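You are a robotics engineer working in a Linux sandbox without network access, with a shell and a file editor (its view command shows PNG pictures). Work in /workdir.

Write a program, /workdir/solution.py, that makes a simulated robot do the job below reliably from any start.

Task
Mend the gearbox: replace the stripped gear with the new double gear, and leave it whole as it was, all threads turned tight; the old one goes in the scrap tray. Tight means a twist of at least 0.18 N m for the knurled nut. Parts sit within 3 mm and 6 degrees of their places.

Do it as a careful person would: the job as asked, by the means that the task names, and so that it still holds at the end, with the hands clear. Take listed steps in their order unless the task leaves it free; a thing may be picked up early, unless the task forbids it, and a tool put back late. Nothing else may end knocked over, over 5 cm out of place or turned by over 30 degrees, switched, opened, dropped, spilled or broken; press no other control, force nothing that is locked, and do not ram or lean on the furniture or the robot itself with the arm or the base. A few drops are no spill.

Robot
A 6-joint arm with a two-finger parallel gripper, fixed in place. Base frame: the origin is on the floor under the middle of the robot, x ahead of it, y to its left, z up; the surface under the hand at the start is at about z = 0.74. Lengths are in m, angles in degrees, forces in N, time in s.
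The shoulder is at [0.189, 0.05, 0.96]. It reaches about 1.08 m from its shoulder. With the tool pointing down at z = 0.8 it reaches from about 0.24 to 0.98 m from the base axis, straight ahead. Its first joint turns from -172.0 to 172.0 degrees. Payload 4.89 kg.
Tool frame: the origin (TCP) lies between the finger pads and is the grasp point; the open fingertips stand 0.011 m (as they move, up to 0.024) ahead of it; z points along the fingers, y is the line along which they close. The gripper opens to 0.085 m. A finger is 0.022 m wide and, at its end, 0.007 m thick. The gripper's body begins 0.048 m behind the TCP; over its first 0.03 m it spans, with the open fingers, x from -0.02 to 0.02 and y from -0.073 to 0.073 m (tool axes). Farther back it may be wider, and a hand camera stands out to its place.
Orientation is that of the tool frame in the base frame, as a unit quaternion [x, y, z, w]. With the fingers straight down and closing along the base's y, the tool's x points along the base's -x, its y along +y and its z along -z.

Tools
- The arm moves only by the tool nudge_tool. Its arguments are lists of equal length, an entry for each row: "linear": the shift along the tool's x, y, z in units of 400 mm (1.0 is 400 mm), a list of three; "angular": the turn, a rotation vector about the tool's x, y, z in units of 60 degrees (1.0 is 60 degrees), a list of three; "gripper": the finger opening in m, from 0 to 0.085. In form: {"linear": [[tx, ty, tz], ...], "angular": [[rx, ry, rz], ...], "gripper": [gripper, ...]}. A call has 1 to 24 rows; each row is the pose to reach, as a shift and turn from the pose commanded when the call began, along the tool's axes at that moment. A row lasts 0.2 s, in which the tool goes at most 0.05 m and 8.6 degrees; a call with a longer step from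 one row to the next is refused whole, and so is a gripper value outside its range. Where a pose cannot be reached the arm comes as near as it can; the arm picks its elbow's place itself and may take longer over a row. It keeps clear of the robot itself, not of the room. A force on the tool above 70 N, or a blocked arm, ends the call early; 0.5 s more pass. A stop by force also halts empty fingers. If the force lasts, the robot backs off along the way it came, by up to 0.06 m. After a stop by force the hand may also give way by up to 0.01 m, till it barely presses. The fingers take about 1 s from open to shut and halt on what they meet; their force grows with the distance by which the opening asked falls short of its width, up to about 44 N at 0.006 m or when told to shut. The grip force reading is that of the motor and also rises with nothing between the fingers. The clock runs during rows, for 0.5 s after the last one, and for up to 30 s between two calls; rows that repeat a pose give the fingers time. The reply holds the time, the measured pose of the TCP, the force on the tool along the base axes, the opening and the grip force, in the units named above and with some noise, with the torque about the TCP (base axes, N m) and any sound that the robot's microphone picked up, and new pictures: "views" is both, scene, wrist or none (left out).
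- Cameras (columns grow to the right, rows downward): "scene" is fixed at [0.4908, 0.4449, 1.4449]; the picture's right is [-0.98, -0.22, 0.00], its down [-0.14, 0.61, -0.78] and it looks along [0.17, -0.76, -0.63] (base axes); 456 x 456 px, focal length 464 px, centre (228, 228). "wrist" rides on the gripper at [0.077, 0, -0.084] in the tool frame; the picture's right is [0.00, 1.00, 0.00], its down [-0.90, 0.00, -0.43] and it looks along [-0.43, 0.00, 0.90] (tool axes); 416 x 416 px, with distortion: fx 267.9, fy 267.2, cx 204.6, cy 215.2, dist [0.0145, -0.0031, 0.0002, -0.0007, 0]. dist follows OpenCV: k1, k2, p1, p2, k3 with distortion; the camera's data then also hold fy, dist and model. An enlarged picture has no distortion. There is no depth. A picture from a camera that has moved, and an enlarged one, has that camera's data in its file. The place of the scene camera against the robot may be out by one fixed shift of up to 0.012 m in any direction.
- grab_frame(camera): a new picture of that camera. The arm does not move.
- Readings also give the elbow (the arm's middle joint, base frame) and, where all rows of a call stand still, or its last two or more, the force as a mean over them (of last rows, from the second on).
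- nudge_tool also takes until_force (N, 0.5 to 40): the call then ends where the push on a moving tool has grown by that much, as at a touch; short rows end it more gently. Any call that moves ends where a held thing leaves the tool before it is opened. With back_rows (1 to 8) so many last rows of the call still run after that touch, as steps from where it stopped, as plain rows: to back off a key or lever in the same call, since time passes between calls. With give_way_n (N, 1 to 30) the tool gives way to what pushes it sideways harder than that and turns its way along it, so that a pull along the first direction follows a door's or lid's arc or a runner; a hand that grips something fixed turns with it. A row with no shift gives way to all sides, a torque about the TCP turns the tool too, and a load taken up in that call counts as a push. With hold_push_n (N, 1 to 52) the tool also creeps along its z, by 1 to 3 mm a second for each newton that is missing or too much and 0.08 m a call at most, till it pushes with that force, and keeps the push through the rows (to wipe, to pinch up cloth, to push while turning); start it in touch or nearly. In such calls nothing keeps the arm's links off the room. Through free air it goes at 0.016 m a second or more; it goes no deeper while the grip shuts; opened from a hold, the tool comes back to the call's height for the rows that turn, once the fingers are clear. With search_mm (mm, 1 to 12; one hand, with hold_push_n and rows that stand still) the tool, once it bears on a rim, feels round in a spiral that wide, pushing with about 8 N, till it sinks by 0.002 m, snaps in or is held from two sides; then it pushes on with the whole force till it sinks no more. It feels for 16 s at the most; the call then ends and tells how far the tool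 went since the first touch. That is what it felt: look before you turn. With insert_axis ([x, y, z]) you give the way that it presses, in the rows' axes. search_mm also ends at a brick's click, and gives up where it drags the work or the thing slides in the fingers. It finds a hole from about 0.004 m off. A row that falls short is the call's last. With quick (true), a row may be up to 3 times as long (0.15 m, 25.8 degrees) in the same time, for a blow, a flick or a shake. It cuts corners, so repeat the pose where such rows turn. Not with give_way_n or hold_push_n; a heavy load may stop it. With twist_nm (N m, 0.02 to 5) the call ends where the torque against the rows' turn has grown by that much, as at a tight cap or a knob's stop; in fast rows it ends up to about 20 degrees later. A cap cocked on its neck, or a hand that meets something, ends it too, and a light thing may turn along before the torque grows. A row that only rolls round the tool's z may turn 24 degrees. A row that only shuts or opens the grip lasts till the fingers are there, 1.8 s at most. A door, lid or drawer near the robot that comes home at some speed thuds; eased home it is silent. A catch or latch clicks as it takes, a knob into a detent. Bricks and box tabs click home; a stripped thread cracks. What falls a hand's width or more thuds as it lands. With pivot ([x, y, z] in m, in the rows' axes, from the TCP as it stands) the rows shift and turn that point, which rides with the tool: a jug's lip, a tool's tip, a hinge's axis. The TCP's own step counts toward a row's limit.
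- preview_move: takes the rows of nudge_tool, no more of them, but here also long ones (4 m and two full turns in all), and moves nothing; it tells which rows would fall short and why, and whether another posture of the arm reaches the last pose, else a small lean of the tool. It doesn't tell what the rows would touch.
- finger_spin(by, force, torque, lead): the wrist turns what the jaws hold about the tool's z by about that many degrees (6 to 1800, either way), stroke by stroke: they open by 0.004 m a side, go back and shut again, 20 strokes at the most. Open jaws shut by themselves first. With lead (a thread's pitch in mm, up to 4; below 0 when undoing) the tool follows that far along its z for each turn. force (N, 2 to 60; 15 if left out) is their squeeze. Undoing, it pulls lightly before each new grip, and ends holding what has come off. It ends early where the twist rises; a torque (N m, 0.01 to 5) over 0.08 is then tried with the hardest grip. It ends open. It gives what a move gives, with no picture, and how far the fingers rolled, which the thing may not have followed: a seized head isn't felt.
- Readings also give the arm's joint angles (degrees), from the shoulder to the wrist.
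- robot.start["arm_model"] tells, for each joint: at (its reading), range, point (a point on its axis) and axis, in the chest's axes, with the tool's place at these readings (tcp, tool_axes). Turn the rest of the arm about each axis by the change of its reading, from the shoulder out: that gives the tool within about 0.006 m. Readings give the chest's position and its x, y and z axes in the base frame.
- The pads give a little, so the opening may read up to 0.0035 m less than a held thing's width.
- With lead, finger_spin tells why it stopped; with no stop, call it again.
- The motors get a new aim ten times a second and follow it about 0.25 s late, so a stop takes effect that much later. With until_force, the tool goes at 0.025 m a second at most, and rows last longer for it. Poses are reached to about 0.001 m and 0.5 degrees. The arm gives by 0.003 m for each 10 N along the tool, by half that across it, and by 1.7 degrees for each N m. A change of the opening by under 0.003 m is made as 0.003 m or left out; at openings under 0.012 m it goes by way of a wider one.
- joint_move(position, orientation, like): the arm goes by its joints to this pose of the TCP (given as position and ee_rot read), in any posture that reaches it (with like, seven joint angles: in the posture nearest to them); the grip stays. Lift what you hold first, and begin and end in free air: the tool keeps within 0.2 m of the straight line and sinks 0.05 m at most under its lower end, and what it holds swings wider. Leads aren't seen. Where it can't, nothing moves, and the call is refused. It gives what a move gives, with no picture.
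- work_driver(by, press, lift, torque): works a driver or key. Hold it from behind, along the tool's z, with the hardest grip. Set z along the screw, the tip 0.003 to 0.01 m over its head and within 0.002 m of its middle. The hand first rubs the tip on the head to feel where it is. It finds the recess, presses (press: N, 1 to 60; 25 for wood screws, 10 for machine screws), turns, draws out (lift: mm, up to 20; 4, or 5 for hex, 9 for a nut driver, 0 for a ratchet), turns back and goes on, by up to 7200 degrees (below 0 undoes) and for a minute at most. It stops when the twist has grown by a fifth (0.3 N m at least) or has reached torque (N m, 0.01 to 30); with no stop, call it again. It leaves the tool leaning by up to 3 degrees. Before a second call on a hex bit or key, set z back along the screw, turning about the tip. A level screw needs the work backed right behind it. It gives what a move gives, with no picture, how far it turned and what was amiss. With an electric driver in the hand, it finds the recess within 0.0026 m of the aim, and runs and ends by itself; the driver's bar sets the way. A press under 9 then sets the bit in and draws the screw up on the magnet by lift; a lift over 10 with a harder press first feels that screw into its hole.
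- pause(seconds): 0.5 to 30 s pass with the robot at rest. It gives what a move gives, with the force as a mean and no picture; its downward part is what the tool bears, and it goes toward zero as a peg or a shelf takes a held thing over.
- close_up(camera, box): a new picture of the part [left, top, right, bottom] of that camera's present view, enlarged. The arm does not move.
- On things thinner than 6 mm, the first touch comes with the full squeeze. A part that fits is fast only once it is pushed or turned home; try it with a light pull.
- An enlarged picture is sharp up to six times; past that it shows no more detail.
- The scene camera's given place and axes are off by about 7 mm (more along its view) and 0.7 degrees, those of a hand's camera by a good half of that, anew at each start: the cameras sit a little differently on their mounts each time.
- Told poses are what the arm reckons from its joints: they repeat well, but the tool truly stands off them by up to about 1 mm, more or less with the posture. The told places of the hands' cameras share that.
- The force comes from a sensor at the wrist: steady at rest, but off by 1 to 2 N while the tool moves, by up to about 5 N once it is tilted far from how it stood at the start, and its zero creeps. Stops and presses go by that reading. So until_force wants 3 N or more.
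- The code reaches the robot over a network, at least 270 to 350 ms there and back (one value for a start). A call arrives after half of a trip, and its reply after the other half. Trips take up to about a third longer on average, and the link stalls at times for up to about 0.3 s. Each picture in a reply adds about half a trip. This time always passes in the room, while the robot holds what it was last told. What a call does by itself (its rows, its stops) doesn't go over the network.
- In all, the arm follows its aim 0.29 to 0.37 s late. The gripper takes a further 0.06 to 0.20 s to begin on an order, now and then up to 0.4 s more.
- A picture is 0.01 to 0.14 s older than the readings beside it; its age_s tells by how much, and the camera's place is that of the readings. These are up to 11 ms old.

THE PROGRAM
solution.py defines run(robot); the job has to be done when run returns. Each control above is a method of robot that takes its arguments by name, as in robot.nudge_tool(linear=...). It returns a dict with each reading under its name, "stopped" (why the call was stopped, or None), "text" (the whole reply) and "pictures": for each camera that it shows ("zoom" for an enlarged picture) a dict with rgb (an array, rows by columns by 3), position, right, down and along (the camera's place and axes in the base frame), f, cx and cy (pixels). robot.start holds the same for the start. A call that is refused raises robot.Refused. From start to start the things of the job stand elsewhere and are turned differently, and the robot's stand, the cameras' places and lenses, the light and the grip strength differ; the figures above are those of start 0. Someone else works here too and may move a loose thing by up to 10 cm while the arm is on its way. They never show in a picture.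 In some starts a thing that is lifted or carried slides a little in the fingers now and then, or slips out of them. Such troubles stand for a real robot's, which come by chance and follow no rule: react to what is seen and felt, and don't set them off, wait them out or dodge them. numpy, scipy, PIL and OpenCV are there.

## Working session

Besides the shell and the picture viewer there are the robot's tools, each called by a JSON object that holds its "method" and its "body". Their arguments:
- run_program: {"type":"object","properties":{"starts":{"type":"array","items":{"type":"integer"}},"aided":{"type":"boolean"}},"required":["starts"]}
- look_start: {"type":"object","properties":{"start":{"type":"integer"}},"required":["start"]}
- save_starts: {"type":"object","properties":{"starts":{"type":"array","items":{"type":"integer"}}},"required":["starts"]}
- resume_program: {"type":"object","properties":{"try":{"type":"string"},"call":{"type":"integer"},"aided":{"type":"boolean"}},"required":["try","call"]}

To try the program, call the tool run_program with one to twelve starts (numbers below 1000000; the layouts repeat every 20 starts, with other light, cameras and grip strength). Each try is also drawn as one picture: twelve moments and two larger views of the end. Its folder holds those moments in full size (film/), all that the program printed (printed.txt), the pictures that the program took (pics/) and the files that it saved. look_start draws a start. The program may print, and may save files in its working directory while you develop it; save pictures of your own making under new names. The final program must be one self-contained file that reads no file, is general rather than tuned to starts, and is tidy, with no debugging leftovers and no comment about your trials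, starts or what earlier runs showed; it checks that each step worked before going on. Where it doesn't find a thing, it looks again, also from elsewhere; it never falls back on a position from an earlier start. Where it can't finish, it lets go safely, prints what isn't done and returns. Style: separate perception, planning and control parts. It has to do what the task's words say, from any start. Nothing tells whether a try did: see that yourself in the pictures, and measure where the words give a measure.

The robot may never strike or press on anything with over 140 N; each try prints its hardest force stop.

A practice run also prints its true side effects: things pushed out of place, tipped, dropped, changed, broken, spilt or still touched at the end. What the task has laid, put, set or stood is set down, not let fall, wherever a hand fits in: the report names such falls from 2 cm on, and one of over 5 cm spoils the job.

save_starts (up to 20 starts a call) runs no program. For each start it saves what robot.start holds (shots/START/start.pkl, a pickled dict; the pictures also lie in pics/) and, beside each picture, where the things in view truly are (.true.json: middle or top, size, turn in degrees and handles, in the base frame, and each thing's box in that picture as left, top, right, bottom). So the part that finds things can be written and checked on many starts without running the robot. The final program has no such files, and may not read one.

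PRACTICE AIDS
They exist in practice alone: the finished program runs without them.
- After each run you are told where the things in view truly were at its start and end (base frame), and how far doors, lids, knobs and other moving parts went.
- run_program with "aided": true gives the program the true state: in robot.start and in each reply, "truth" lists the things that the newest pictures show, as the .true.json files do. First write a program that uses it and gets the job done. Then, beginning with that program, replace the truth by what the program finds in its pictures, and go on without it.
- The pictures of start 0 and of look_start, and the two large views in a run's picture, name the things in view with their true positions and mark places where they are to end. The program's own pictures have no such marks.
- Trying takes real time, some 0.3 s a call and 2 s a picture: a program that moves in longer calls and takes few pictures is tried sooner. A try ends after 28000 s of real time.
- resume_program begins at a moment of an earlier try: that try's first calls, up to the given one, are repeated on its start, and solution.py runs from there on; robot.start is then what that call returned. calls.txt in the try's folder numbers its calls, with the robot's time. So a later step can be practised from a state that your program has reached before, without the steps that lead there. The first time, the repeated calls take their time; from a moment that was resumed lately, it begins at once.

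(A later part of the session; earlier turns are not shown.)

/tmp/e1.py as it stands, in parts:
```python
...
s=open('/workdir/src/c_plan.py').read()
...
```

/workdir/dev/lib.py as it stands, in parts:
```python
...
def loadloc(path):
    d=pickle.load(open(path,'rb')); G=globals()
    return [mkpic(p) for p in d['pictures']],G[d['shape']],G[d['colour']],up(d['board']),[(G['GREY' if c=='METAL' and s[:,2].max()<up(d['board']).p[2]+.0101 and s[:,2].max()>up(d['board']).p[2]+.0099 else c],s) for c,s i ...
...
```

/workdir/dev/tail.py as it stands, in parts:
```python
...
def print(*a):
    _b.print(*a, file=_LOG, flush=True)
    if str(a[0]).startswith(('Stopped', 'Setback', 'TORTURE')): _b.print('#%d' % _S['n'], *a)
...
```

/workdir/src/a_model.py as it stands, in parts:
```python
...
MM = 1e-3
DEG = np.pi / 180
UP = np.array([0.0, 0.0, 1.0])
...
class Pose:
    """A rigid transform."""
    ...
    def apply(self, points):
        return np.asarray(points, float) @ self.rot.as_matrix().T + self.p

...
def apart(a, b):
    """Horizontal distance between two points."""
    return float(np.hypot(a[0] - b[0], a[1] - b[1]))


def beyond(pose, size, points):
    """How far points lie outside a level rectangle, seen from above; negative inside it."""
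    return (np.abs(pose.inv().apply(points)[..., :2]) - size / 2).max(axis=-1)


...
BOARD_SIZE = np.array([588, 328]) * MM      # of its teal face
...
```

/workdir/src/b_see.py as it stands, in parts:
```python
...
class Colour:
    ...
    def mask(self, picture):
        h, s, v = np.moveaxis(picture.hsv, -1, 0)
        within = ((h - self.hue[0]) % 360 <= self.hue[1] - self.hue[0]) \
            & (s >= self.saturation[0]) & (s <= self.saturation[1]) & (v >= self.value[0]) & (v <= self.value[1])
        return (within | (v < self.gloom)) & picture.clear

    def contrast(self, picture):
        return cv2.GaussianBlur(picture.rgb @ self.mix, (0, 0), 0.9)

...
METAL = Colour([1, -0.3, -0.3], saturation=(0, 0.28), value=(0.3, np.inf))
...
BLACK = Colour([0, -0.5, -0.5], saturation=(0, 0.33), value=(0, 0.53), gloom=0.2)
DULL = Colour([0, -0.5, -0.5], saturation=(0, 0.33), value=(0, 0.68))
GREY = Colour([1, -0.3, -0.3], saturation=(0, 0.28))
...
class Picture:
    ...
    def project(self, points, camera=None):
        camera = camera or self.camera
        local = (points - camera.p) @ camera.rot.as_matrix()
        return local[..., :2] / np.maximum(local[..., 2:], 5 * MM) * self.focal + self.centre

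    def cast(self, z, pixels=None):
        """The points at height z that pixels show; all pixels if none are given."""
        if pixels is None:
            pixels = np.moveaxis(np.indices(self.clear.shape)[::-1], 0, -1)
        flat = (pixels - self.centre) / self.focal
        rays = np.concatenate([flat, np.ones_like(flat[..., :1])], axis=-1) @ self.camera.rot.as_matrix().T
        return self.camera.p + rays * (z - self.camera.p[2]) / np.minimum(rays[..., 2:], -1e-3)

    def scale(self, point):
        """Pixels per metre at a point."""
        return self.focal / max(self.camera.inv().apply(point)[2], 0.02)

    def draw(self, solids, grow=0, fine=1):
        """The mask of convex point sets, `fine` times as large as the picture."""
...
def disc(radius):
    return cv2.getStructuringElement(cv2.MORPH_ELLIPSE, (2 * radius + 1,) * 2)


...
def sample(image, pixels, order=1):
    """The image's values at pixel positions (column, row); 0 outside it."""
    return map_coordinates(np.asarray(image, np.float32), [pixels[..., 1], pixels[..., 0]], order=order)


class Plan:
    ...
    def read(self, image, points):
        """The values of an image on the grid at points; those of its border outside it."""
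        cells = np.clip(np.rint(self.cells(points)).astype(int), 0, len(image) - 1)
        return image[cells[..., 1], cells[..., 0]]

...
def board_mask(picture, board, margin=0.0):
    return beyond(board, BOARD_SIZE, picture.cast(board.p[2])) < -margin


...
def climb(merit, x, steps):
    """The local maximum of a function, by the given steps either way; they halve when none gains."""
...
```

View /workdir/dev/m.png

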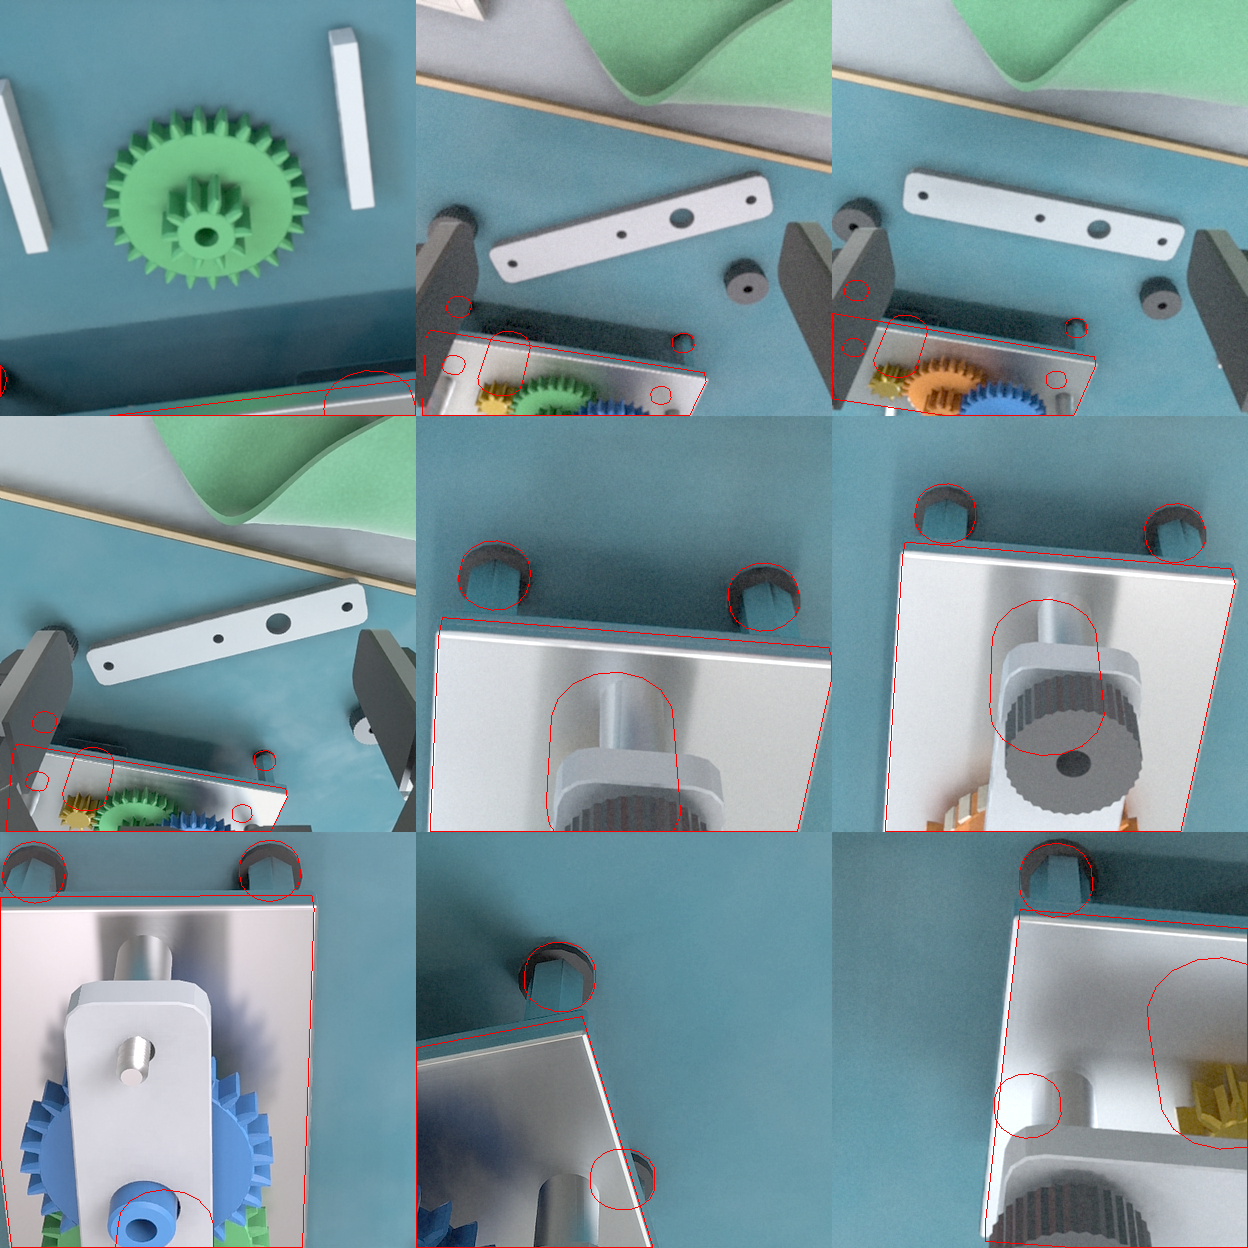

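```bash
cd /workdir && cat > dev/tn.py <<'E'
"""tn.py [GLOB] [file] : nut locates vs labels; optional file overrides functions"""
exec(open('/workdir/dev/lib.py').read())
import glob,re,os
from multiprocessing import Pool
DIAG={}
if len(sys.argv)>2: exec(open(sys.argv[2]).read())
HAND={('021_start53',i):t for i,t in zip(range(1,8),(0,90,0,90,0,90,0))}
items=[]
for run in sorted(glob.glob('/workdir/runs/'+sys.argv[1])):
    try: L=open(run+'/log.txt').read().split('\n')
    except FileNotFoundError: continue
    T=[]; aided=any('TRUE' in l for l in L)
    for l in L:
        m=re.match(r'\s+TRUE (knurled nut) \(([-0-9., ]+)\) (\S+) (\S+)',l)
        if m: T.append((np.array(eval(m.group(2))),float(m.group(4))))
        m=re.match(r'\s+loc(\d+) #\d+ NUT',l)
        if m: items.append((run,int(m.group(1)),list(T),aided))
def one(a):
    run,i,T,aided=a; L=loadloc(f'{run}/loc{i:03d}.pkl'); name=run[14:]
    known=[s.mean(axis=0) for c,s in L[4] if c is BLACK and len(s)==40]
    near=[t for t in T if apart(t[0],L[5])<0.04 and all(np.linalg.norm(t[0]-k)>.015 for k in known)]; t=near[-1] if near else None
    if name=='026_start31' and i>1: t=None
    if name=='017_start1' and i==2: t=(t[0]*[1,1,0]+[0,0,.757],0)
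    if not aided: t=None if L[6] is None or (name,i)==('019_start42',5) else (L[6].apply(UP*7*MM)*[1,1,0]+[0,0,.757 if HAND.get((name,i),0)==0 else .763],HAND.get((name,i),0))
    DIAG.clear(); t0=time.time(); p=locate(*L[:6])
    if p is not None and Bench_buries(L,p): p=None; DIAG['buried']=1
    err=None if p is None or t is None else (p.apply(UP*7*MM)-t[0])*1e3
    ok=(p is None) if t is None else (p is not None and np.abs(err).max()<3.5 and abs(p.tilt/DEG-t[1])<7)
    return ok,'%s %s:%d true %s | %s | %s %.1fs'%('ok ' if ok else 'BAD',name,i,t and 'z%.0f tilt %.0f'%(t[0][2]*1e3,t[1]),p and '%s tilt %.0f'%(err.round(1) if err is not None else (p.p*1e3).round(),p.tilt/DEG),' '.join('%s %s'%(k,np.round(v,2)) for k,v in DIAG.items()),time.time()-t0)
def Bench_buries(L,p):
    pl=[s for c,s in L[4] if c is METAL and len(s)==8 and np.ptp(s[:,2])<.0061][0]; q=p.apply(UP*9*MM)
    return cv2.pointPolygonTest(pl[:4,:2].astype(np.float32),(float(q[0]),float(q[1])),False)>0 and q[2]<pl[:,2].max()+.002
if __name__=='__main__':
    R=[]
    for r in Pool(2).imap(one,items): print(r[1],flush=True); R.append(r[0])
    print(sum(R),'of',len(R))
E
cat > dev/x1.py <<'E'
import os
LAM=float(os.environ.get('LAM',3))*MM; G0=float(os.environ.get('G0',6)); DARK=float(os.environ.get('DARK',0.3))
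def evidence(picture, colour, board, things, z):
    on_board, seen = board_mask(picture, board, 3 * MM), colour.mask(picture)
    margin = max(2, round(1.5 * MM * picture.scale(picture.cast(z, picture.centre))))
    alike = ~on_board & (colour is METAL)
    for look, solid in sorted(things, key=lambda thing: thing[1][:, 2].max()):
        same = look is colour or (look is GREY and colour in (METAL, BLACK))
        alike[picture.draw([solid], grow=margin * same)] = same
    hidden = picture.draw([solid for _, solid in things if solid[:, 2].max() > z]) | ~picture.clear
    if colour is BLACK:         # its faces may shine
        seen |= GREY.mask(picture) & on_board & ~picture.draw([solid for _, solid in things], grow=margin)
        hidden |= DULL.mask(picture) | (picture.hsv[...,2]<DARK)
    stout = cv2.morphologyEx((seen & ~alike).astype(np.uint8), cv2.MORPH_OPEN, disc(margin))
    return stout.astype(np.float32) - (~seen & ~hidden)

def edge_pull(picture, colour, blind):
    slopes = np.array(np.gradient(colour.contrast(picture)))
    steep = np.linalg.norm(slopes, axis=0)
    down, across = slopes * steep / (steep ** 2 + G0 ** 2) * ~blind
    return -np.gradient(down, axis=0) - np.gradient(across, axis=1)

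def locate(pictures, shape, colour, board, things, near):
    floor, across = board.p[2], np.arange(-30, 31, 3) * MM
    grid = np.array(list(itertools.product(near[0] + across, near[1] + across, floor + np.arange(-6, 88, 3) * MM)))
    votes = [sample(cv2.GaussianBlur(evidence(picture, colour, board, things, floor).clip(0), (0, 0),
                                     10 * MM * picture.scale(near)), picture.project(grid)) for picture in pictures]
    middle = grid[(np.sum(votes, axis=0) - np.max(votes, axis=0)).argmax()]
    DIAG['mid']=(middle-near*[1,1,0])*1e3
    views = [(picture, evidence(picture, colour, board, things, middle[2])) for picture in pictures]
    areas = [shape.area * picture.scale(middle) ** 2 * len(views) for picture in pictures]
    blinds=[~p.clear | p.draw([s for c,s in things if s[:,2].max()>middle[2] and not (c is BLACK and len(s)==8)],grow=2) for p in pictures]
    pulls=[edge_pull(p,colour,b) for p,b in zip(pictures,blinds)]
    both=[s+LAM*p.scale(middle)*e for (p,s),e in zip(views,pulls)]

    def posed(x):
        return Pose(x[:3], Rotation.from_euler("ZYX", x[3:])) * Pose([0, 0, -shape.waist])

    def masks(pose, grow=0):
        solids = [pose.apply(solid) for solid in shape.bulk]
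        return [picture.draw(solids, grow=round(grow * picture.scale(middle))) for picture in pictures]

    def covered(pose, grow=0):
        return [s[m] for (_,s),m in zip(views,masks(pose,grow))]

    def merit(x):
        pose = posed(x)
        gap = (pose.apply(shape.corners)[:, 2].min() - floor) / MM
        sunk = max(-gap - 0.7, 0) * (beyond(board, BOARD_SIZE, pose.p) < 0)
        unlikely = 0.05 * sunk + 0.012 * np.clip(gap - 0.7, 0, 3) + 0.01 * pose.tilt / np.pi
        return sum(b[m].sum() / area for b,m, area in zip(both,masks(pose), areas)) - unlikely

    def peak(place, pitch, roll):
        start = max((np.append(place, np.array([yaw, pitch, roll]) * DEG) for yaw in range(0, 180, 6)), key=merit)
        steps = block_diag(3 * MM * Rotation.from_euler("z", -start[3]).as_matrix(), 12 * DEG * np.eye(3))
        return climb(merit, start, steps if shape.oblong else steps[:5])

    slopes = ((-20, 0, 20), (-45, 0, 45)) if shape.oblong else (range(-150, 181, 30), [0])
    peaks=[peak(middle, *slope) for slope in itertools.product(*slopes)]
    free = max(peaks, key=merit)
    flat = [peak([*free[:2], floor + rise], pitch, 0)
            for rise, pitch in ((shape.waist, 0), (shape.height - shape.waist, 180))]
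    pose = posed(max([free, *flat], key=merit))
    best=max(map(merit,[free,*flat])); DIAG['m']=best
    others=[x for x in peaks+flat if abs(posed(x).tilt-pose.tilt)>15*DEG]
    if others: o=max(others,key=merit); DIAG['lead']=best-merit(o); DIAG['over']=round(posed(o).tilt/DEG)
    inside, around = (np.concatenate(list(covered(pose, grow))) for grow in (0, 5 * MM))
    witnesses = sum(signs.sum() > 0.25 * area / len(views) for signs, area in zip(covered(pose), areas))
    sh=[];vs=[]
    for m,e,b in zip(masks(pose),pulls,blinds):
        g=np.hypot(*np.gradient(cv2.GaussianBlur(m.astype(np.float32),(0,0),1)))
        sh.append(e[m].sum()); vs.append((g*~b).sum())
    DIAG['edge']=sum(sh)/max(sum(vs),1); DIAG['len']=sum(vs)/sum(p.scale(middle)*2*np.pi*shape.radius for p in pictures)
    DIAG['w']=witnesses; DIAG['pure']=inside.sum()/max(np.abs(inside).sum(),1); DIAG['ar']=around.sum()/max(inside.sum(),1)
    if witnesses < 2 or inside.sum() < 0.6 * np.abs(inside).sum() or around.sum() > 1.15 * inside.sum():
        return None
    return pose
E
time python3 dev/tn.py '0*' dev/x1.py > /tmp/n1.txt; cut -c1-190 /tmp/n1.txt
```

```text
ok  015_start4:1 true z757 tilt 0 | [-0.1  0.2  0.1] tilt 0 | mid [  6.    -6.   759.83] m 1.29 lead 0.02 over 177 edge 0.54 len 0.98 w 4 pure 0.97 ar 0.08 2.0s
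ok  016_start0:1 true z757 tilt 0 | [ 0.   1.8 -0.2] tilt 1 | mid [  0.     0.   759.13] m 1.36 lead 0.04 over 177 edge 0.63 len 1.07 w 4 pure 0.97 ar -0.14 1.8s
ok  016_start1:1 true z757 tilt 0 | [-0.8 -1.   0.2] tilt 1 | mid [  0.     0.   759.73] m 1.4 lead 0.04 over 179 edge 0.57 len 1.07 w 4 pure 0.99 ar 0.05 2.1s
ok  016_start1:2 true z757 tilt 180 | [-1.4 -0.   0.4] tilt 180 | mid [  0.     0.   756.73] m 1.18 lead 0.16 over 0 edge 0.54 len 0.94 w 4 pure 0.99 ar 0.11 1.9s
ok  016_start1:3 true z757 tilt 180 | [-1.2 -0.6  0.2] tilt 180 | mid [  0.     0.   756.73] m 1.39 lead 0.18 over 0 edge 0.64 len 1.06 w 4 pure 0.98 ar 0.02 1.8s
ok  016_start1:4 true z757 tilt 180 | [-0.9 -0.5  0.2] tilt 180 | mid [  0.     0.   756.73] m 1.4 lead 0.18 over 0 edge 0.65 len 1.06 w 4 pure 0.98 ar -0.07 1.6s
ok  016_start2:1 true z757 tilt 180 | [-1.6  0.5 -0.2] tilt 179 | mid [  0.     0.   756.13] m 1.42 lead 0.17 over 0 edge 0.7 len 1.06 w 4 pure 0.98 ar -0.14 1.9s
ok  016_start2:2 true z757 tilt 180 | [-1.5  0.4 -0.4] tilt 179 | mid [  0.     0.   756.13] m 1.4 lead 0.18 over 0 edge 0.72 len 1.06 w 4 pure 0.97 ar -0.05 1.7s
ok  016_start2:3 true z763 tilt 147 | [-1.5  1.1 -0.5] tilt 146 | mid [  0.    -6.   759.13] m 0.73 lead 0.05 over 40 edge 0.45 len 0.75 w 4 pure 0.97 ar -0.69 1.9s
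ok  016_start2:4 true z763 tilt 147 | [-1.4  1.1 -0.5] tilt 146 | mid [  0.    -6.   759.13] m 0.72 lead 0.05 over 40 edge 0.45 len 0.75 w 4 pure 0.96 ar -0.75 2.1s
ok  016_start2:5 true z763 tilt 147 | [-1.4  1.3 -0.3] tilt 145 | mid [ -3.    -6.   759.13] m 0.72 lead 0.02 over 35 edge 0.44 len 0.76 w 4 pure 0.97 ar -0.72 1.8s
ok  016_start2:6 true z763 tilt 147 | [-1.6  1.1 -0.4] tilt 145 | mid [ -3.    -6.   759.13] m 0.73 lead 0.05 over 40 edge 0.45 len 0.75 w 4 pure 0.96 ar -0.71 1.9s
ok  016_start2:7 true z763 tilt 147 | [-1.5  1.3 -0.3] tilt 146 | mid [ -3.    -6.   759.13] m 0.72 lead 0.01 over 34 edge 0.44 len 0.76 w 4 pure 0.97 ar -0.71 1.8s
BAD 016_start2:8 true z763 tilt 147 | [-1.6  3.4 -3.8] tilt 34 | mid [ -3.    -6.   759.13] m 0.71 lead 0.04 over 138 edge 0.4 len 0.75 w 4 pure 0.97 ar -0.68 1.7s
ok  016_start2:9 true z763 tilt 147 | [-1.6  1.1 -0.5] tilt 146 | mid [ -3.    -6.   759.13] m 0.71 lead 0.01 over 33 edge 0.43 len 0.75 w 4 pure 0.96 ar -0.73 1.8s
ok  016_start5:1 true z757 tilt 180 | [ 0.4 -0.1 -0.2] tilt 179 | mid [  0.     0.   755.93] m 1.37 lead 0.16 over 0 edge 0.59 len 1.06 w 4 pure 0.98 ar 0.03 1.7s
ok  016_start5:5 true z757 tilt 0 | [ 0.7  0.4 -0.3] tilt 1 | mid [  3.     0.   758.93] m 1.35 lead 0.04 over 178 edge 0.48 len 1.07 w 4 pure 0.98 ar 0.12 2.0s
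ok  016_start5:6 true z763 tilt 90 | [-0.4 -0.3  0.1] tilt 91 | mid [  0.     0.   761.93] m 1.16 lead 0.26 over 8 edge 0.59 len 1.01 w 4 pure 0.98 ar 0.02 1.7s
ok  016_start5:7 true z757 tilt 0 | [-0.4 -0.5 -0.4] tilt 2 | mid [  0.     0.   758.93] m 1.39 lead 0.04 over 179 edge 0.56 len 1.07 w 4 pure 0.98 ar 0.06 2.0s
ok  016_start6:1 true z757 tilt 180 | [ 0.  -0.2 -0.2] tilt 180 | mid [  3.     0.   756.53] m 1.32 lead 0.18 over 0 edge 0.54 len 1.01 w 4 pure 0.98 ar 0.07 1.8s
ok  016_start7:1 true z831 tilt 0 | [-0.4 -1.1 -0.3] tilt 0 | mid [ -3.     6.   828.43] m 1.37 lead 0.01 over 180 edge 0.76 len 1.09 w 4 pure 0.96 ar 0.31 2.2s
ok  017_start1:2 true z757 tilt 0 | [-1.2 -0.7  0.3] tilt 0 | mid [  0.     0.   759.63] m 1.39 lead 0.04 over 178 edge 0.56 len 1.07 w 4 pure 0.99 ar 0.03 2.1s
ok  017_start17:1 true z831 tilt 0 | [ 0.7  0.7 -0.1] tilt 0 | mid [ -6.    -6.   828.03] m 1.43 lead 0.01 over 180 edge 0.69 len 1.09 w 4 pure 0.98 ar 0.52 2.0s
ok  017_start17:2 true z757 tilt 0 | [1.4 0.9 0.2] tilt 1 | mid [  0.     0.   759.03] m 1.37 lead 0.04 over 177 edge 0.6 len 1.07 w 4 pure 0.97 ar 0.03 1.8s
ok  017_start18:1 true z757 tilt 0 | [-1.5  0.  -0.4] tilt 1 | mid [  0.     0.   759.13] m 1.3 lead 0.04 over 177 edge 0.5 len 1.03 w 4 pure 0.98 ar 0.03 2.1s
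ok  017_start18:2 true z792 tilt 0 | [-1.7  0.  -0.4] tilt 0 | mid [-21.    -9.   798.13] m 1.01 lead 0.01 over 179 edge 0.56 len 0.81 w 4 pure 0.99 ar 0.59 2.5s
ok  017_start18:3 true z757 tilt 0 | [-1.2  0.3 -0.6] tilt 0 | mid [  0.     0.   759.13] m 1.34 lead 0.03 over 178 edge 0.47 len 1.06 w 4 pure 0.98 ar 0.14 2.1s
ok  017_start3:6 true z757 tilt 0 | [-0.5  1.3 -0.2] tilt 1 | mid [  0.     0.   759.33] m 1.36 lead 0.04 over 179 edge 0.48 len 1.07 w 4 pure 0.99 ar 0.2 2.1s
ok  017_start5:1 true z792 tilt 0 | [-0.2  0.1 -0.1] tilt 0 | mid [-21.    -9.   798.03] m 1.02 lead 0.01 over 179 edge 0.57 len 0.84 w 4 pure 0.98 ar 0.62 2.5s
ok  017_start6:1 true z757 tilt 180 | [ 0.4 -0.5  0.3] tilt 178 | mid [  0.     0.   756.63] m 1.39 lead 0.18 over 0 edge 0.69 len 1.06 w 4 pure 0.97 ar -0.14 2.1s
ok  017_start6:2 true z757 tilt 0 | [-0.5 -0.4 -0.1] tilt 0 | mid [  0.     0.   759.63] m 1.38 lead 0.03 over 178 edge 0.55 len 1.07 w 4 pure 0.99 ar 0.05 1.9s
ok  017_start6:3 true z763 tilt 90 | [ 0.6 -0.4  0. ] tilt 90 | mid [ -3.     0.   765.63] m 1.1 lead 0.31 over 20 edge 0.66 len 0.99 w 4 pure 0.96 ar -0.28 1.8s
ok  017_start6:4 true z757 tilt 0 | [-0.  -0.2 -0.1] tilt 0 | mid [  0.     0.   759.63] m 1.35 lead 0.03 over 178 edge 0.57 len 1.07 w 4 pure 0.97 ar -0.02 1.9s
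ok  018_start27:1 true z757 tilt 0 | [-0.1 -0.   0. ] tilt 1 | mid [  0.     0.   759.23] m 1.31 lead 0.04 over 178 edge 0.45 len 1.07 w 4 pure 0.98 ar 0.07 2.0s
ok  019_start32:1 true z757 tilt 0 | [ 0.1 -0.   0.2] tilt 1 | mid [  0.     0.   759.73] m 1.37 lead 0.04 over 178 edge 0.5 len 1.07 w 4 pure 0.99 ar 0.12 2.1s
ok  019_start42:1 true None | None | mid [-12.     9.   828.43] m -0.04 lead 0.01 over 54 edge 0.12 len 0.99 w 0 pure -0.12 ar -39756.0 2.1s
ok  019_start42:2 true None | None | mid [  3.     6.   828.43] m -0.1 lead 0.0 over 92 edge 0.04 len 1.0 w 1 pure -0.14 ar -47177.0 1.9s
ok  019_start42:3 true None | None | mid [ 30.     3.   768.43] m 0.62 lead 0.01 over 171 edge 0.0 len 0.0 w 3 pure 1.0 ar 1.54 2.0s
BAD 019_start42:4 true z757 tilt 0 | None | mid [ -3.   -30.   768.43] m 0.4 lead 0.01 over 39 edge -0.05 len 0.02 w 2 pure 1.0 ar 1.25 2.3s
ok  019_start42:5 true None | None | mid [  3.     6.   828.43] m -0.06 lead 0.0 over 122 edge 0.06 len 0.97 w 1 pure -0.1 ar -34693.0 2.2s
ok  019_start42:6 true None | None | mid [  3.     6.   828.43] m -0.06 lead 0.01 over 48 edge 0.04 len 1.01 w 1 pure -0.06 ar -45357.0 1.9s
ok  019_start42:7 true None | None | mid [-30.   -30.   744.43] m 0.19 lead 0.01 over 48 edge 0.2 len 0.22 w 1 pure 0.98 ar 0.6 2.1s
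ok  019_start42:8 true None | None | mid [-30.     0.   819.43] m 0.04 lead 0.0 over 63 edge 0.25 len 0.09 w 1 pure 0.97 ar 0.28 2.0s
ok  019_start42:9 true None | None | mid [-21.   -30.   753.43] m 0.56 lead 0.01 over 4 edge 0.0 len 0.0 w 3 pure 1.0 ar 1.38 2.0s
ok  019_start42:10 true None | None | mid [ -6.   -30.   765.43] m 0.49 lead 0.0 over 46 edge 0.0 len 0.0 w 3 pure 1.0 ar 1.38 2.0s
ok  019_start42:11 true None | None | mid [ -3.    21.   831.43] m -0.05 lead 0.0 over 98 edge 0.1 len 0.4 w 1 pure -0.2 ar -17697.0 2.1s
ok  019_start42:12 true None | None | mid [  6.   -15.   762.43] m 0.28 lead 0.0 over 108 edge 0.0 len 0.0 w 2 pure 1.0 ar 1.28 1.8s
ok  019_start42:13 true None | None | mid [-21.   -30.   753.43] m 0.55 lead 0.01 over 145 edge 0.0 len 0.0 w 3 pure 1.0 ar 1.39 2.1s
ok  019_start42:14 true None | None | mid [ 12.     3.   771.43] m 0.61 lead 0.01 over 172 edge 0.0 len 0.0 w 3 pure 1.0 ar 1.52 2.0s
ok  019_start42:15 true None | None | mid [ -6.    21.   771.43] m 0.63 lead 0.01 over 178 edge 0.0 len 0.0 w 3 pure 1.0 ar 1.66 1.9s
ok  019_start42:16 true None | None | mid [ 18.    27.   762.43] m 0.71 lead 0.01 over 174 edge 0.0 len 0.0 w 3 pure 1.0 ar 1.39 1.8s
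ok  019_start42:17 true None | None | mid [-21.   -30.   753.43] m 0.55 lead 0.01 over 2 edge 0.0 len 0.0 w 3 pure 1.0 ar 1.38 2.1s
ok  019_start42:18 true None | None | mid [  9.    -3.   771.43] m 0.62 lead 0.01 over 174 edge -0.02 len 0.01 w 3 pure 1.0 ar 1.55 2.1s
ok  019_start42:19 true None | None | mid [ 21.    24.   756.43] m 0.71 lead 0.01 over 173 edge 0.0 len 0.0 w 3 pure 1.0 ar 1.46 1.9s
ok  019_start42:20 true None | None | mid [  0.     0.   753.43] m -0.63 lead 0.02 over 115 edge 0.02 len 1.01 w 0 pure -0.82 ar -81274.0 2.2s
ok  019_start42:21 true None | None | mid [-24.   -30.   753.43] m 0.58 lead 0.01 over 144 edge 0.0 len 0.0 w 3 pure 1.0 ar 1.38 2.0s
ok  020_start42:1 true z757 tilt 0 | [-0.2 -0.1  0.4] tilt 0 | mid [  0.     0.   759.43] m 1.4 lead 0.05 over 178 edge 0.58 len 1.07 w 4 pure 0.98 ar 0.07 2.1s
ok  021_start53:1 true z757 tilt 0 | [ 0.2 -0.  -0.6] tilt 0 | mid [  0.     0.   756.53] m 1.36 lead 0.0 over 179 edge 0.53 len 1.08 w 4 pure 0.98 ar 0.07 2.1s
ok  021_start53:2 true z763 tilt 90 | [-0.1 -0.1 -0.3] tilt 90 | mid [ -3.     0.   762.53] m 1.13 lead 0.26 over 36 edge 0.56 len 0.99 w 4 pure 0.97 ar -0.15 2.0s
ok  021_start53:3 true z757 tilt 0 | [-0.2  0.  -0.6] tilt 0 | mid [  0.     0.   759.53] m 1.3 lead 0.01 over 179 edge 0.48 len 1.07 w 4 pure 0.98 ar 0.03 2.2s
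ok  021_start53:4 true z763 tilt 90 | [ 0.2  0.7 -0.3] tilt 90 | mid [  0.     0.   759.53] m 1.15 lead 0.26 over 26 edge 0.6 len 1.01 w 4 pure 0.96 ar -0.14 2.2s
ok  021_start53:5 true z757 tilt 0 | [ 0.1  0.4 -0.6] tilt 0 | mid [  0.     0.   759.53] m 1.29 lead 0.01 over 179 edge 0.44 len 1.06 w 4 pure 0.98 ar 0.05 2.0s
ok  021_start53:6 true z763 tilt 90 | [-0.1 -0.1 -0.3] tilt 89 | mid [ -3.     0.   762.53] m 1.09 lead 0.23 over 25 edge 0.54 len 1.0 w 4 pure 0.96 ar -0.18 2.0s
ok  021_start53:7 true z757 tilt 0 | [-0.  -0.1 -0.6] tilt 0 | mid [  0.     0.   759.53] m 1.33 lead 0.01 over 178 edge 0.51 len 1.06 w 4 pure 0.98 ar 0.02 2.2s
ok  022_start63:1 true z757 tilt 0 | [-0.1  0.  -0.5] tilt 0 | mid [  0.     0.   759.43] m 1.34 lead 0.01 over 178 edge 0.61 len 1.06 w 4 pure 0.97 ar -0.11 2.1s
ok  026_start20:1 true z757 tilt 0 | [-0.3  0.5  0.1] tilt 1 | mid [  0.     0.   759.33] m 1.39 lead 0.04 over 178 edge 0.64 len 1.07 w 4 pure 0.98 ar -0.07 2.4s
ok  026_start20:2 true z757 tilt 0 | [-0.8  0.3 -0. ] tilt 0 | mid [ -3.     0.   759.33] m 1.39 lead 0.04 over 177 edge 0.61 len 1.07 w 4 pure 0.99 ar -0.04 2.3s
BAD 026_start21:2 true z831 tilt 0 | None | mid [ -6.    15.   804.23] m 0.58 lead 0.01 over 178 edge 0.03 len 0.29 w 2 pure 0.9 ar 1.32 2.1s
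BAD 026_start21:3 true z831 tilt 0 | None | mid [ -9.    12.   807.23] m 0.58 lead 0.01 over 176 edge 0.05 len 0.25 w 2 pure 0.93 ar 1.27 1.9s
ok  026_start21:4 true z831 tilt 0 | [ 1.  -0.   0.3] tilt 0 | mid [ -3.     3.   825.23] m 1.39 lead 0.01 over 178 edge 0.64 len 1.03 w 4 pure 0.98 ar 0.77 2.1s
BAD 026_start21:5 true z831 tilt 0 | None | mid [ -9.    12.   807.23] m 0.61 lead 0.01 over 91 edge 0.05 len 0.38 w 4 pure 0.78 ar 1.35 1.8s
ok  026_start21:6 true z831 tilt 0 | [ 1.  -0.   0.3] tilt 1 | mid [ -3.     3.   822.23] m 1.41 lead 0.01 over 179 edge 0.63 len 1.0 w 4 pure 0.98 ar 0.76 2.4s
BAD 026_start21:7 true z831 tilt 0 | None | mid [ -9.    12.   807.23] m 0.57 lead 0.01 over 174 edge 0.05 len 0.29 w 2 pure 0.92 ar 1.28 2.1s
ok  026_start21:8 true z831 tilt 0 | [ 1.  -0.2  0.3] tilt 0 | mid [ -3.     6.   822.23] m 1.41 lead 0.01 over 180 edge 0.64 len 0.99 w 4 pure 0.98 ar 0.7 2.3s
ok  026_start24:1 true z757 tilt 0 | [ 0.4 -1.1 -0.2] tilt 0 | mid [  0.     0.   759.53] m 1.34 lead 0.03 over 177 edge 0.5 len 1.07 w 4 pure 0.98 ar 0.01 2.2s
ok  026_start25:5 true z757 tilt 0 | [-0.7  0.3 -0.2] tilt 1 | mid [ -3.    -3.   756.33] m 1.38 lead 0.04 over 177 edge 0.48 len 1.08 w 4 pure 0.99 ar 0.11 2.2s
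ok  026_start26:14 true z763 tilt 90 | [ 0.2 -0.  -0.4] tilt 88 | mid [ -3.     0.   761.93] m 0.98 lead 0.22 over 12 edge 0.37 len 1.0 w 4 pure 0.95 ar -0.16 1.8s
ok  026_start26:15 true z757 tilt 0 | [ 0.4 -0.1 -0.3] tilt 4 | mid [  0.     0.   758.93] m 1.32 lead 0.03 over 174 edge 0.46 len 1.07 w 4 pure 0.97 ar 0.02 2.2s
ok  026_start27:6 true z757 tilt 180 | [ 0.9 -1.   0.4] tilt 179 | mid [  0.     0.   756.33] m 1.35 lead 0.15 over 0 edge 0.55 len 1.07 w 4 pure 0.97 ar -0.04 2.1s
ok  026_start27:7 true z763 tilt 90 | [ 0.5 -0.4  0.3] tilt 90 | mid [ -3.     0.   762.33] m 1.18 lead 0.25 over 138 edge 0.62 len 0.99 w 4 pure 0.98 ar -0.01 2.0s
ok  026_start27:8 true z757 tilt 0 | [ 0.5 -0.7  0.3] tilt 0 | mid [  0.     0.   759.33] m 1.35 lead 0.04 over 178 edge 0.5 len 1.07 w 4 pure 0.98 ar 0.08 2.2s
ok  026_start28:1 true z757 tilt 180 | [1.7 0.2 0.6] tilt 179 | mid [  0.     0.   756.73] m 1.25 lead 0.16 over 0 edge 0.61 len 1.06 w 4 pure 0.94 ar -0.25 1.9s
ok  026_start28:8 true z763 tilt 90 | [1.3 0.6 0.9] tilt 90 | mid [  0.     0.   765.73] m 1.03 lead 0.3 over 37 edge 0.67 len 0.98 w 4 pure 0.91 ar -0.43 2.0s
ok  026_start28:9 true z757 tilt 0 | [ 0.9 -0.3  0.4] tilt 3 | mid [  0.     0.   759.73] m 1.25 lead 0.04 over 177 edge 0.56 len 1.07 w 4 pure 0.97 ar -0.15 2.2s
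ok  026_start28:10 true z763 tilt 90 | [ 1.6 -0.1  0.5] tilt 89 | mid [ -3.     0.   765.73] m 1.13 lead 0.34 over 16 edge 0.68 len 0.99 w 4 pure 0.94 ar -0.3 2.0s
ok  026_start28:11 true z757 tilt 0 | [1.3 0.2 0.7] tilt 3 | mid [  0.     0.   762.73] m 1.2 lead 0.04 over 176 edge 0.54 len 1.06 w 4 pure 0.95 ar -0.2 2.2s
ok  026_start28:12 true z763 tilt 90 | [1.4 0.2 0.5] tilt 90 | mid [ -3.     0.   765.73] m 1.07 lead 0.3 over 21 edge 0.66 len 0.99 w 4 pure 0.93 ar -0.41 2.0s
ok  026_start28:13 true z757 tilt 0 | [ 1.2 -0.   0.7] tilt 4 | mid [  0.     0.   759.73] m 1.24 lead 0.04 over 176 edge 0.54 len 1.07 w 4 pure 0.95 ar -0.18 2.2s
ok  026_start28:14 true z763 tilt 90 | [ 1.4 -0.2  0.7] tilt 90 | mid [ -3.     0.   765.73] m 1.09 lead 0.28 over 19 edge 0.63 len 0.99 w 4 pure 0.93 ar -0.35 1.8s
ok  026_start28:15 true z757 tilt 0 | [1.5 0.2 0.7] tilt 3 | mid [  0.     0.   762.73] m 1.21 lead 0.04 over 176 edge 0.54 len 1.06 w 4 pure 0.95 ar -0.18 2.1s
BAD 026_start28:16 true z769 tilt 103 | [-0.9 -1.9 -5.5] tilt 90 | mid [ -3.     0.   765.73] m 1.1 lead 0.31 over 21 edge 0.69 len 0.99 w 4 pure 0.94 ar -0.37 2.0s
ok  026_start28:17 true z757 tilt 0 | [1.1 0.1 0.7] tilt 3 | mid [  0.     0.   759.73] m 1.24 lead 0.04 over 176 edge 0.55 len 1.07 w 4 pure 0.95 ar -0.19 2.0s
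BAD 026_start31:1 true z763 tilt 90 | [ 0.5 -3.8 -0.2] tilt 90 | mid [  6.    12.   765.23] m 0.48 lead 0.08 over 74 edge 0.35 len 0.82 w 3 pure 0.87 ar -0.63 1.8s
ok  026_start31:2 true None | None | mid [  3.   -18.   780.23] m 0.52 lead 0.0 over 1 edge 0.0 len 0.0 w 3 pure 1.0 ar 1.43 1.9s
BAD 026_start31:3 true None | [ 782. -503.  748.] tilt 88 | mid [  6.     3.   750.23] m 0.4 lead 0.01 over 40 edge 0.11 len 0.98 w 4 pure 0.62 ar -0.02 1.8s
ok  026_start31:7 true None | None | mid [  3.   -18.   780.23] m 0.53 lead 0.01 over 1 edge 0.0 len 0.0 w 3 pure 1.0 ar 1.47 2.0s
BAD 026_start31:8 true None | [ 764. -541.  757.] tilt 105 | mid [  3.   -12.   756.23] m 0.41 lead 0.03 over 56 edge 0.12 len 1.0 w 3 pure 0.62 ar -0.09 1.7s
BAD 026_start31:9 true None | [ 578. -428.  779.] tilt 5 | mid [ -6.    -9.   789.23] m 0.46 lead 0.01 over 176 edge 0.12 len 0.5 w 4 pure 0.79 ar 0.95 1.8s
BAD 026_start31:10 true None | [ 779. -815.  748.] tilt 30 | mid [  9.     9.   750.23] m 0.54 lead 0.0 over 122 edge 0.12 len 1.06 w 3 pure 0.85 ar 0.65 1.3s
BAD 026_start31:11 true None | [ 768. -564.  750.] tilt 48 | mid [ -9.    30.   762.23] m 0.38 lead 0.03 over 143 edge 0.14 len 0.87 w 3 pure 0.72 ar 0.22 1.9s
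BAD 026_start31:12 true None | [ 782. -816.  745.] tilt 74 | mid [ 12.   -30.   747.23] m 0.61 lead 0.01 over 91 edge 0.14 len 0.99 w 3 pure 0.89 ar 0.75 1.3s
BAD 026_start31:13 true None | [ 786. -817.  742.] tilt 80 | mid [ 12.    -6.   744.23] m 0.65 lead 0.04 over 150 edge 0.19 len 0.99 w 3 pure 0.96 ar 0.78 1.4s
ok  026_start31:14 true None | None | mid [  3.   -12.   786.23] m 0.49 lead 0.01 over 136 edge 0.12 len 0.56 w 3 pure 0.9 ar 1.21 1.9s
BAD 026_start31:15 true None | [ 781. -546.  749.] tilt 64 | mid [  6.   -12.   753.23] m 0.49 lead 0.02 over 118 edge 0.13 len 0.96 w 3 pure 0.68 ar 0.15 2.1s
BAD 026_start31:16 true None | [ 785. -816.  742.] tilt 77 | mid [ 15.   -30.   744.23] m 0.58 lead 0.04 over 114 edge 0.19 len 1.0 w 3 pure 0.95 ar 0.57 1.4s
BAD 026_start31:17 true None | [ 769. -571.  750.] tilt 48 | mid [ -9.    30.   762.23] m 0.41 lead 0.03 over 67 edge 0.14 len 0.91 w 4 pure 0.81 ar 0.45 1.7s
BAD 026_start31:18 true None | [ 768. -550.  747.] tilt 42 | mid [ -6.    30.   756.23] m 0.55 lead 0.04 over 92 edge 0.13 len 0.92 w 4 pure 0.83 ar 0.39 1.7s
ok  026_start31:19 true None | None | mid [  3.   -15.   786.23] m 0.47 lead 0.01 over 135 edge 0.13 len 0.58 w 3 pure 0.88 ar 1.1 buried 1 2.0s
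BAD 026_start31:20 true None | [ 782. -544.  751.] tilt 63 | mid [  3.    -3.   753.23] m 0.5 lead 0.06 over 82 edge 0.12 len 0.97 w 3 pure 0.65 ar 0.13 2.1s
ok  026_start31:21 true None | None | mid [  3.     6.   753.23] m 0.41 lead 0.02 over 120 edge 0.15 len 0.99 w 3 pure 0.56 ar -0.14 1.8s
BAD 026_start31:22 true None | [ 781. -566.  755.] tilt 74 | mid [ -9.    30.   762.23] m 0.41 lead 0.0 over 46 edge 0.14 len 0.94 w 4 pure 0.66 ar -0.01 1.7s
90 of 111
real	1m51.394s
user	3m34.562s
sys	0m5.759s
```

```bash
cd /workdir && python3 - <<'E'
s=open('dev/tn.py').read()
s=s.replace("(name,i)==('019_start42',5)","name=='019_start42'")
s=s.replace("    if name=='017_start1'","    if name=='026_start28' and i==16: t=(t[0]+[-.0009,-.0019,-.006],90)\n    if name=='017_start1'")
open('dev/tn.py','w').write(s)
s=open('dev/x1.py').read()
s=s.replace('''    middle = grid[(np.sum(votes, axis=0) - np.max(votes, axis=0)).argmax()]
''','''    score=np.sum(votes, axis=0) - np.max(votes, axis=0)
    for k in range(3):
        middle = grid[score.argmax()]; DIAG['k']=k
        score[np.linalg.norm(grid-middle,axis=1)<18*MM]=-1
        pose=locate_at(pictures, shape, colour, board, things, near, middle)
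        if pose: return pose

def locate_at(pictures, shape, colour, board, things, near, middle):
    floor=board.p[2]
''')
s=s.replace("    DIAG['mid']=(middle-near*[1,1,0])*1e3\n","")
s=s.replace("        return sum(b[m]","        if pose.tilt > 155 * DEG: unlikely += 0.055\n        return sum(b[m]")
s=s.replace("    if witnesses < 2 or","    DIAG['el']=DIAG['edge']*DIAG['len']; DIAG['elmax']=max(DIAG.get('elmax',0),DIAG['el'])\n    if DIAG['el']<0.24 or witnesses < 2 or")
open('dev/x1.py','w').write(s)
E
DARK=0 python3 dev/tn.py '0*' dev/x1.py > /tmp/n2.txt; DARK=0.3 python3 dev/tn.py '0*' dev/x1.py > /tmp/n3.txt; for f in /tmp/n2.txt /tmp/n3.txt; do echo $f; grep "BAD\| of \|016_start2:[3-9]\|start28:\(9\|11\|13\)\|start21\|start31:1 " $f | cut -c1-170; grep "true None" $f | sed 's/.*elmax //' | cut -d' ' -f1 | sort -n | tail -5 | tr '\n' ' ';  grep -v "true None" $f | grep -o " el [0-9.]*" | sort -k2 -n | head -12 | tr '\n' ' '; echo; grep -v "true None" $f | grep -o " lead [0-9.]* over [0-9]*" | sort -k2 -n | head -12 | tr '\n' ' '; done
```

```text
/tmp/n2.txt
ok  016_start2:3 true z763 tilt 147 | [-1.5  1.1 -0.3] tilt 146 | k 0 m 0.72 lead 0.01 over 34 edge 0.45 len 0.75 w 4 pure 0.94 ar -0.75 el 0.34 elmax 0.34 2.3s
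ok  016_start2:4 true z763 tilt 147 | [-1.4  1.1 -0.5] tilt 146 | k 0 m 0.71 lead 0.05 over 40 edge 0.45 len 0.75 w 4 pure 0.93 ar -0.81 el 0.34 elmax 0.34 2.4s
ok  016_start2:5 true z763 tilt 147 | [-1.5  1.1 -0.3] tilt 146 | k 0 m 0.72 lead 0.02 over 35 edge 0.46 len 0.75 w 4 pure 0.93 ar -0.79 el 0.35 elmax 0.35 2.4s
ok  016_start2:6 true z763 tilt 147 | [-1.5  1.1 -0.4] tilt 145 | k 0 m 0.72 lead 0.05 over 40 edge 0.45 len 0.75 w 4 pure 0.94 ar -0.77 el 0.34 elmax 0.34 2.4s
ok  016_start2:7 true z763 tilt 147 | [-1.5  1.1 -0.3] tilt 146 | k 0 m 0.71 lead 0.01 over 34 edge 0.45 len 0.75 w 4 pure 0.93 ar -0.79 el 0.34 elmax 0.34 2.4s
BAD 016_start2:8 true z763 tilt 147 | [-1.6  3.4 -3.8] tilt 34 | k 0 m 0.7 lead 0.04 over 138 edge 0.4 len 0.75 w 4 pure 0.95 ar -0.74 el 0.3 elmax 0.3 2.3s
ok  016_start2:9 true z763 tilt 147 | [-1.4  1.2 -0.4] tilt 145 | k 0 m 0.7 lead 0.01 over 33 edge 0.42 len 0.75 w 4 pure 0.94 ar -0.79 el 0.32 elmax 0.32 2.5s
BAD 026_start21:2 true z831 tilt 0 | None | k 2 m 0.62 lead 0.04 over 154 edge 0.04 len 0.4 w 4 pure 0.81 ar 1.38 el 0.02 elmax 0.04 5.9s
BAD 026_start21:3 true z831 tilt 0 | None | k 2 m 0.63 lead 0.04 over 155 edge 0.1 len 0.54 w 4 pure 0.83 ar 1.31 el 0.05 elmax 0.05 6.0s
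ok  026_start21:4 true z831 tilt 0 | [ 1.  -0.   0.1] tilt 0 | k 0 m 1.39 lead 0.06 over 178 edge 0.62 len 1.03 w 4 pure 0.98 ar 0.75 el 0.64 elmax 0.64 2.2s
BAD 026_start21:5 true z831 tilt 0 | None | k 2 m 0.72 lead 0.02 over 150 edge 0.05 len 0.43 w 4 pure 0.81 ar 1.41 el 0.02 elmax 0.02 5.9s
ok  026_start21:6 true z831 tilt 0 | [ 1.  -0.   0.3] tilt 1 | k 0 m 1.41 lead 0.06 over 179 edge 0.63 len 1.0 w 4 pure 0.97 ar 0.74 el 0.63 elmax 0.63 2.4s
BAD 026_start21:7 true z831 tilt 0 | None | k 2 m 0.65 lead 0.0 over 47 edge 0.05 len 0.29 w 2 pure 0.93 ar 1.29 el 0.01 elmax 0.01 6.2s
ok  026_start21:8 true z831 tilt 0 | [ 1.  -0.1  0.3] tilt 0 | k 0 m 1.4 lead 0.07 over 179 edge 0.64 len 1.0 w 4 pure 0.97 ar 0.69 el 0.63 elmax 0.63 2.2s
ok  026_start28:9 true z757 tilt 0 | [ 0.9 -0.3  0.4] tilt 3 | k 0 m 1.16 lead 0.09 over 175 edge 0.56 len 1.07 w 4 pure 0.8 ar -0.36 el 0.59 elmax 0.59 2.1s
ok  026_start28:11 true z757 tilt 0 | [1.3 0.1 0.7] tilt 2 | k 0 m 1.11 lead 0.09 over 176 edge 0.54 len 1.06 w 4 pure 0.78 ar -0.4 el 0.58 elmax 0.58 2.2s
ok  026_start28:13 true z757 tilt 0 | [ 1.2 -0.2  0.7] tilt 3 | k 0 m 1.15 lead 0.1 over 176 edge 0.55 len 1.07 w 4 pure 0.79 ar -0.37 el 0.58 elmax 0.58 2.2s
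BAD 026_start31:1 true z763 tilt 90 | [ 0.5 -3.8 -0. ] tilt 90 | k 0 m 0.45 lead 0.08 over 70 edge 0.35 len 0.82 w 3 pure 0.7 ar -1.26 el 0.29 elmax 0.29 1.9s
105 of 111
0.15 0.15 0.17 0.18 0.19  el 0.01  el 0.02  el 0.02  el 0.05  el 0.29  el 0.3  el 0.32  el 0.34  el 0.34  el 0.34  el 0.34  el 0.35 
 lead 0.0 over 47  lead 0.01 over 33  lead 0.01 over 34  lead 0.01 over 34  lead 0.02 over 150  lead 0.02 over 35  lead 0.04 over 138  lead 0.04 over 154  lead 0.04 over 155  lead 0.05 over 40  lead 0.05 over 40  lead 0.06 over 178 /tmp/n3.txt
ok  016_start2:3 true z763 tilt 147 | [-1.5  1.1 -0.5] tilt 146 | k 0 m 0.73 lead 0.05 over 40 edge 0.45 len 0.75 w 4 pure 0.97 ar -0.69 el 0.34 elmax 0.34 2.2s
ok  016_start2:4 true z763 tilt 147 | [-1.4  1.1 -0.5] tilt 146 | k 0 m 0.72 lead 0.05 over 40 edge 0.45 len 0.75 w 4 pure 0.96 ar -0.75 el 0.34 elmax 0.34 2.4s
ok  016_start2:5 true z763 tilt 147 | [-1.4  1.3 -0.3] tilt 145 | k 0 m 0.72 lead 0.02 over 35 edge 0.44 len 0.76 w 4 pure 0.97 ar -0.72 el 0.34 elmax 0.34 2.0s
ok  016_start2:6 true z763 tilt 147 | [-1.6  1.1 -0.4] tilt 145 | k 0 m 0.73 lead 0.05 over 40 edge 0.45 len 0.75 w 4 pure 0.96 ar -0.71 el 0.34 elmax 0.34 2.1s
ok  016_start2:7 true z763 tilt 147 | [-1.5  1.1 -0.3] tilt 145 | k 0 m 0.72 lead 0.01 over 34 edge 0.45 len 0.75 w 4 pure 0.96 ar -0.71 el 0.34 elmax 0.34 2.0s
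BAD 016_start2:8 true z763 tilt 147 | [-1.6  3.4 -3.8] tilt 34 | k 0 m 0.71 lead 0.04 over 138 edge 0.4 len 0.75 w 4 pure 0.97 ar -0.68 el 0.3 elmax 0.3 2.0s
ok  016_start2:9 true z763 tilt 147 | [-1.6  1.1 -0.5] tilt 146 | k 0 m 0.71 lead 0.01 over 33 edge 0.43 len 0.75 w 4 pure 0.96 ar -0.73 el 0.32 elmax 0.32 2.2s
BAD 026_start21:2 true z831 tilt 0 | None | k 2 m 0.64 lead 0.04 over 155 edge 0.05 len 0.3 w 2 pure 0.92 ar 1.31 el 0.01 elmax 0.04 6.0s
BAD 026_start21:3 true z831 tilt 0 | None | k 2 m 0.63 lead 0.04 over 155 edge 0.08 len 0.53 w 4 pure 0.9 ar 1.43 el 0.04 elmax 0.04 6.1s
ok  026_start21:4 true z831 tilt 0 | [ 1.  -0.   0.3] tilt 0 | k 0 m 1.39 lead 0.06 over 178 edge 0.64 len 1.03 w 4 pure 0.98 ar 0.77 el 0.66 elmax 0.66 2.3s
BAD 026_start21:5 true z831 tilt 0 | None | k 2 m 0.72 lead 0.02 over 155 edge 0.05 len 0.48 w 4 pure 0.83 ar 1.42 el 0.02 elmax 0.04 6.4s
ok  026_start21:6 true z831 tilt 0 | [ 1.  -0.   0.3] tilt 1 | k 0 m 1.41 lead 0.06 over 179 edge 0.63 len 1.0 w 4 pure 0.98 ar 0.76 el 0.63 elmax 0.63 2.3s
BAD 026_start21:7 true z831 tilt 0 | None | k 2 m 0.65 lead 0.07 over 155 edge 0.05 len 0.29 w 2 pure 0.93 ar 1.29 el 0.01 elmax 0.02 6.9s
ok  026_start21:8 true z831 tilt 0 | [ 1.  -0.2  0.3] tilt 0 | k 0 m 1.41 lead 0.07 over 179 edge 0.64 len 0.99 w 4 pure 0.98 ar 0.7 el 0.64 elmax 0.64 2.6s
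ok  026_start28:9 true z757 tilt 0 | [ 0.9 -0.3  0.4] tilt 3 | k 0 m 1.25 lead 0.09 over 177 edge 0.56 len 1.07 w 4 pure 0.97 ar -0.15 el 0.59 elmax 0.59 2.0s
ok  026_start28:11 true z757 tilt 0 | [1.3 0.2 0.7] tilt 3 | k 0 m 1.2 lead 0.1 over 176 edge 0.54 len 1.06 w 4 pure 0.95 ar -0.2 el 0.57 elmax 0.57 2.3s
ok  026_start28:13 true z757 tilt 0 | [ 1.2 -0.   0.7] tilt 4 | k 0 m 1.24 lead 0.09 over 176 edge 0.54 len 1.07 w 4 pure 0.95 ar -0.18 el 0.57 elmax 0.57 2.5s
BAD 026_start31:1 true z763 tilt 90 | [ 0.5 -3.8 -0.2] tilt 90 | k 0 m 0.48 lead 0.08 over 74 edge 0.35 len 0.82 w 3 pure 0.87 ar -0.63 el 0.29 elmax 0.29 2.1s
105 of 111
0.17 0.19 0.19 0.19 0.19  el 0.01  el 0.01  el 0.02  el 0.04  el 0.29  el 0.3  el 0.32  el 0.34  el 0.34  el 0.34  el 0.34  el 0.34 
 lead 0.01 over 33  lead 0.01 over 34  lead 0.02 over 155  lead 0.02 over 35  lead 0.04 over 138  lead 0.04 over 155  lead 0.04 over 155  lead 0.05 over 40  lead 0.05 over 40  lead 0.05 over 40  lead 0.06 over 178  lead 0.06 over 178 
```

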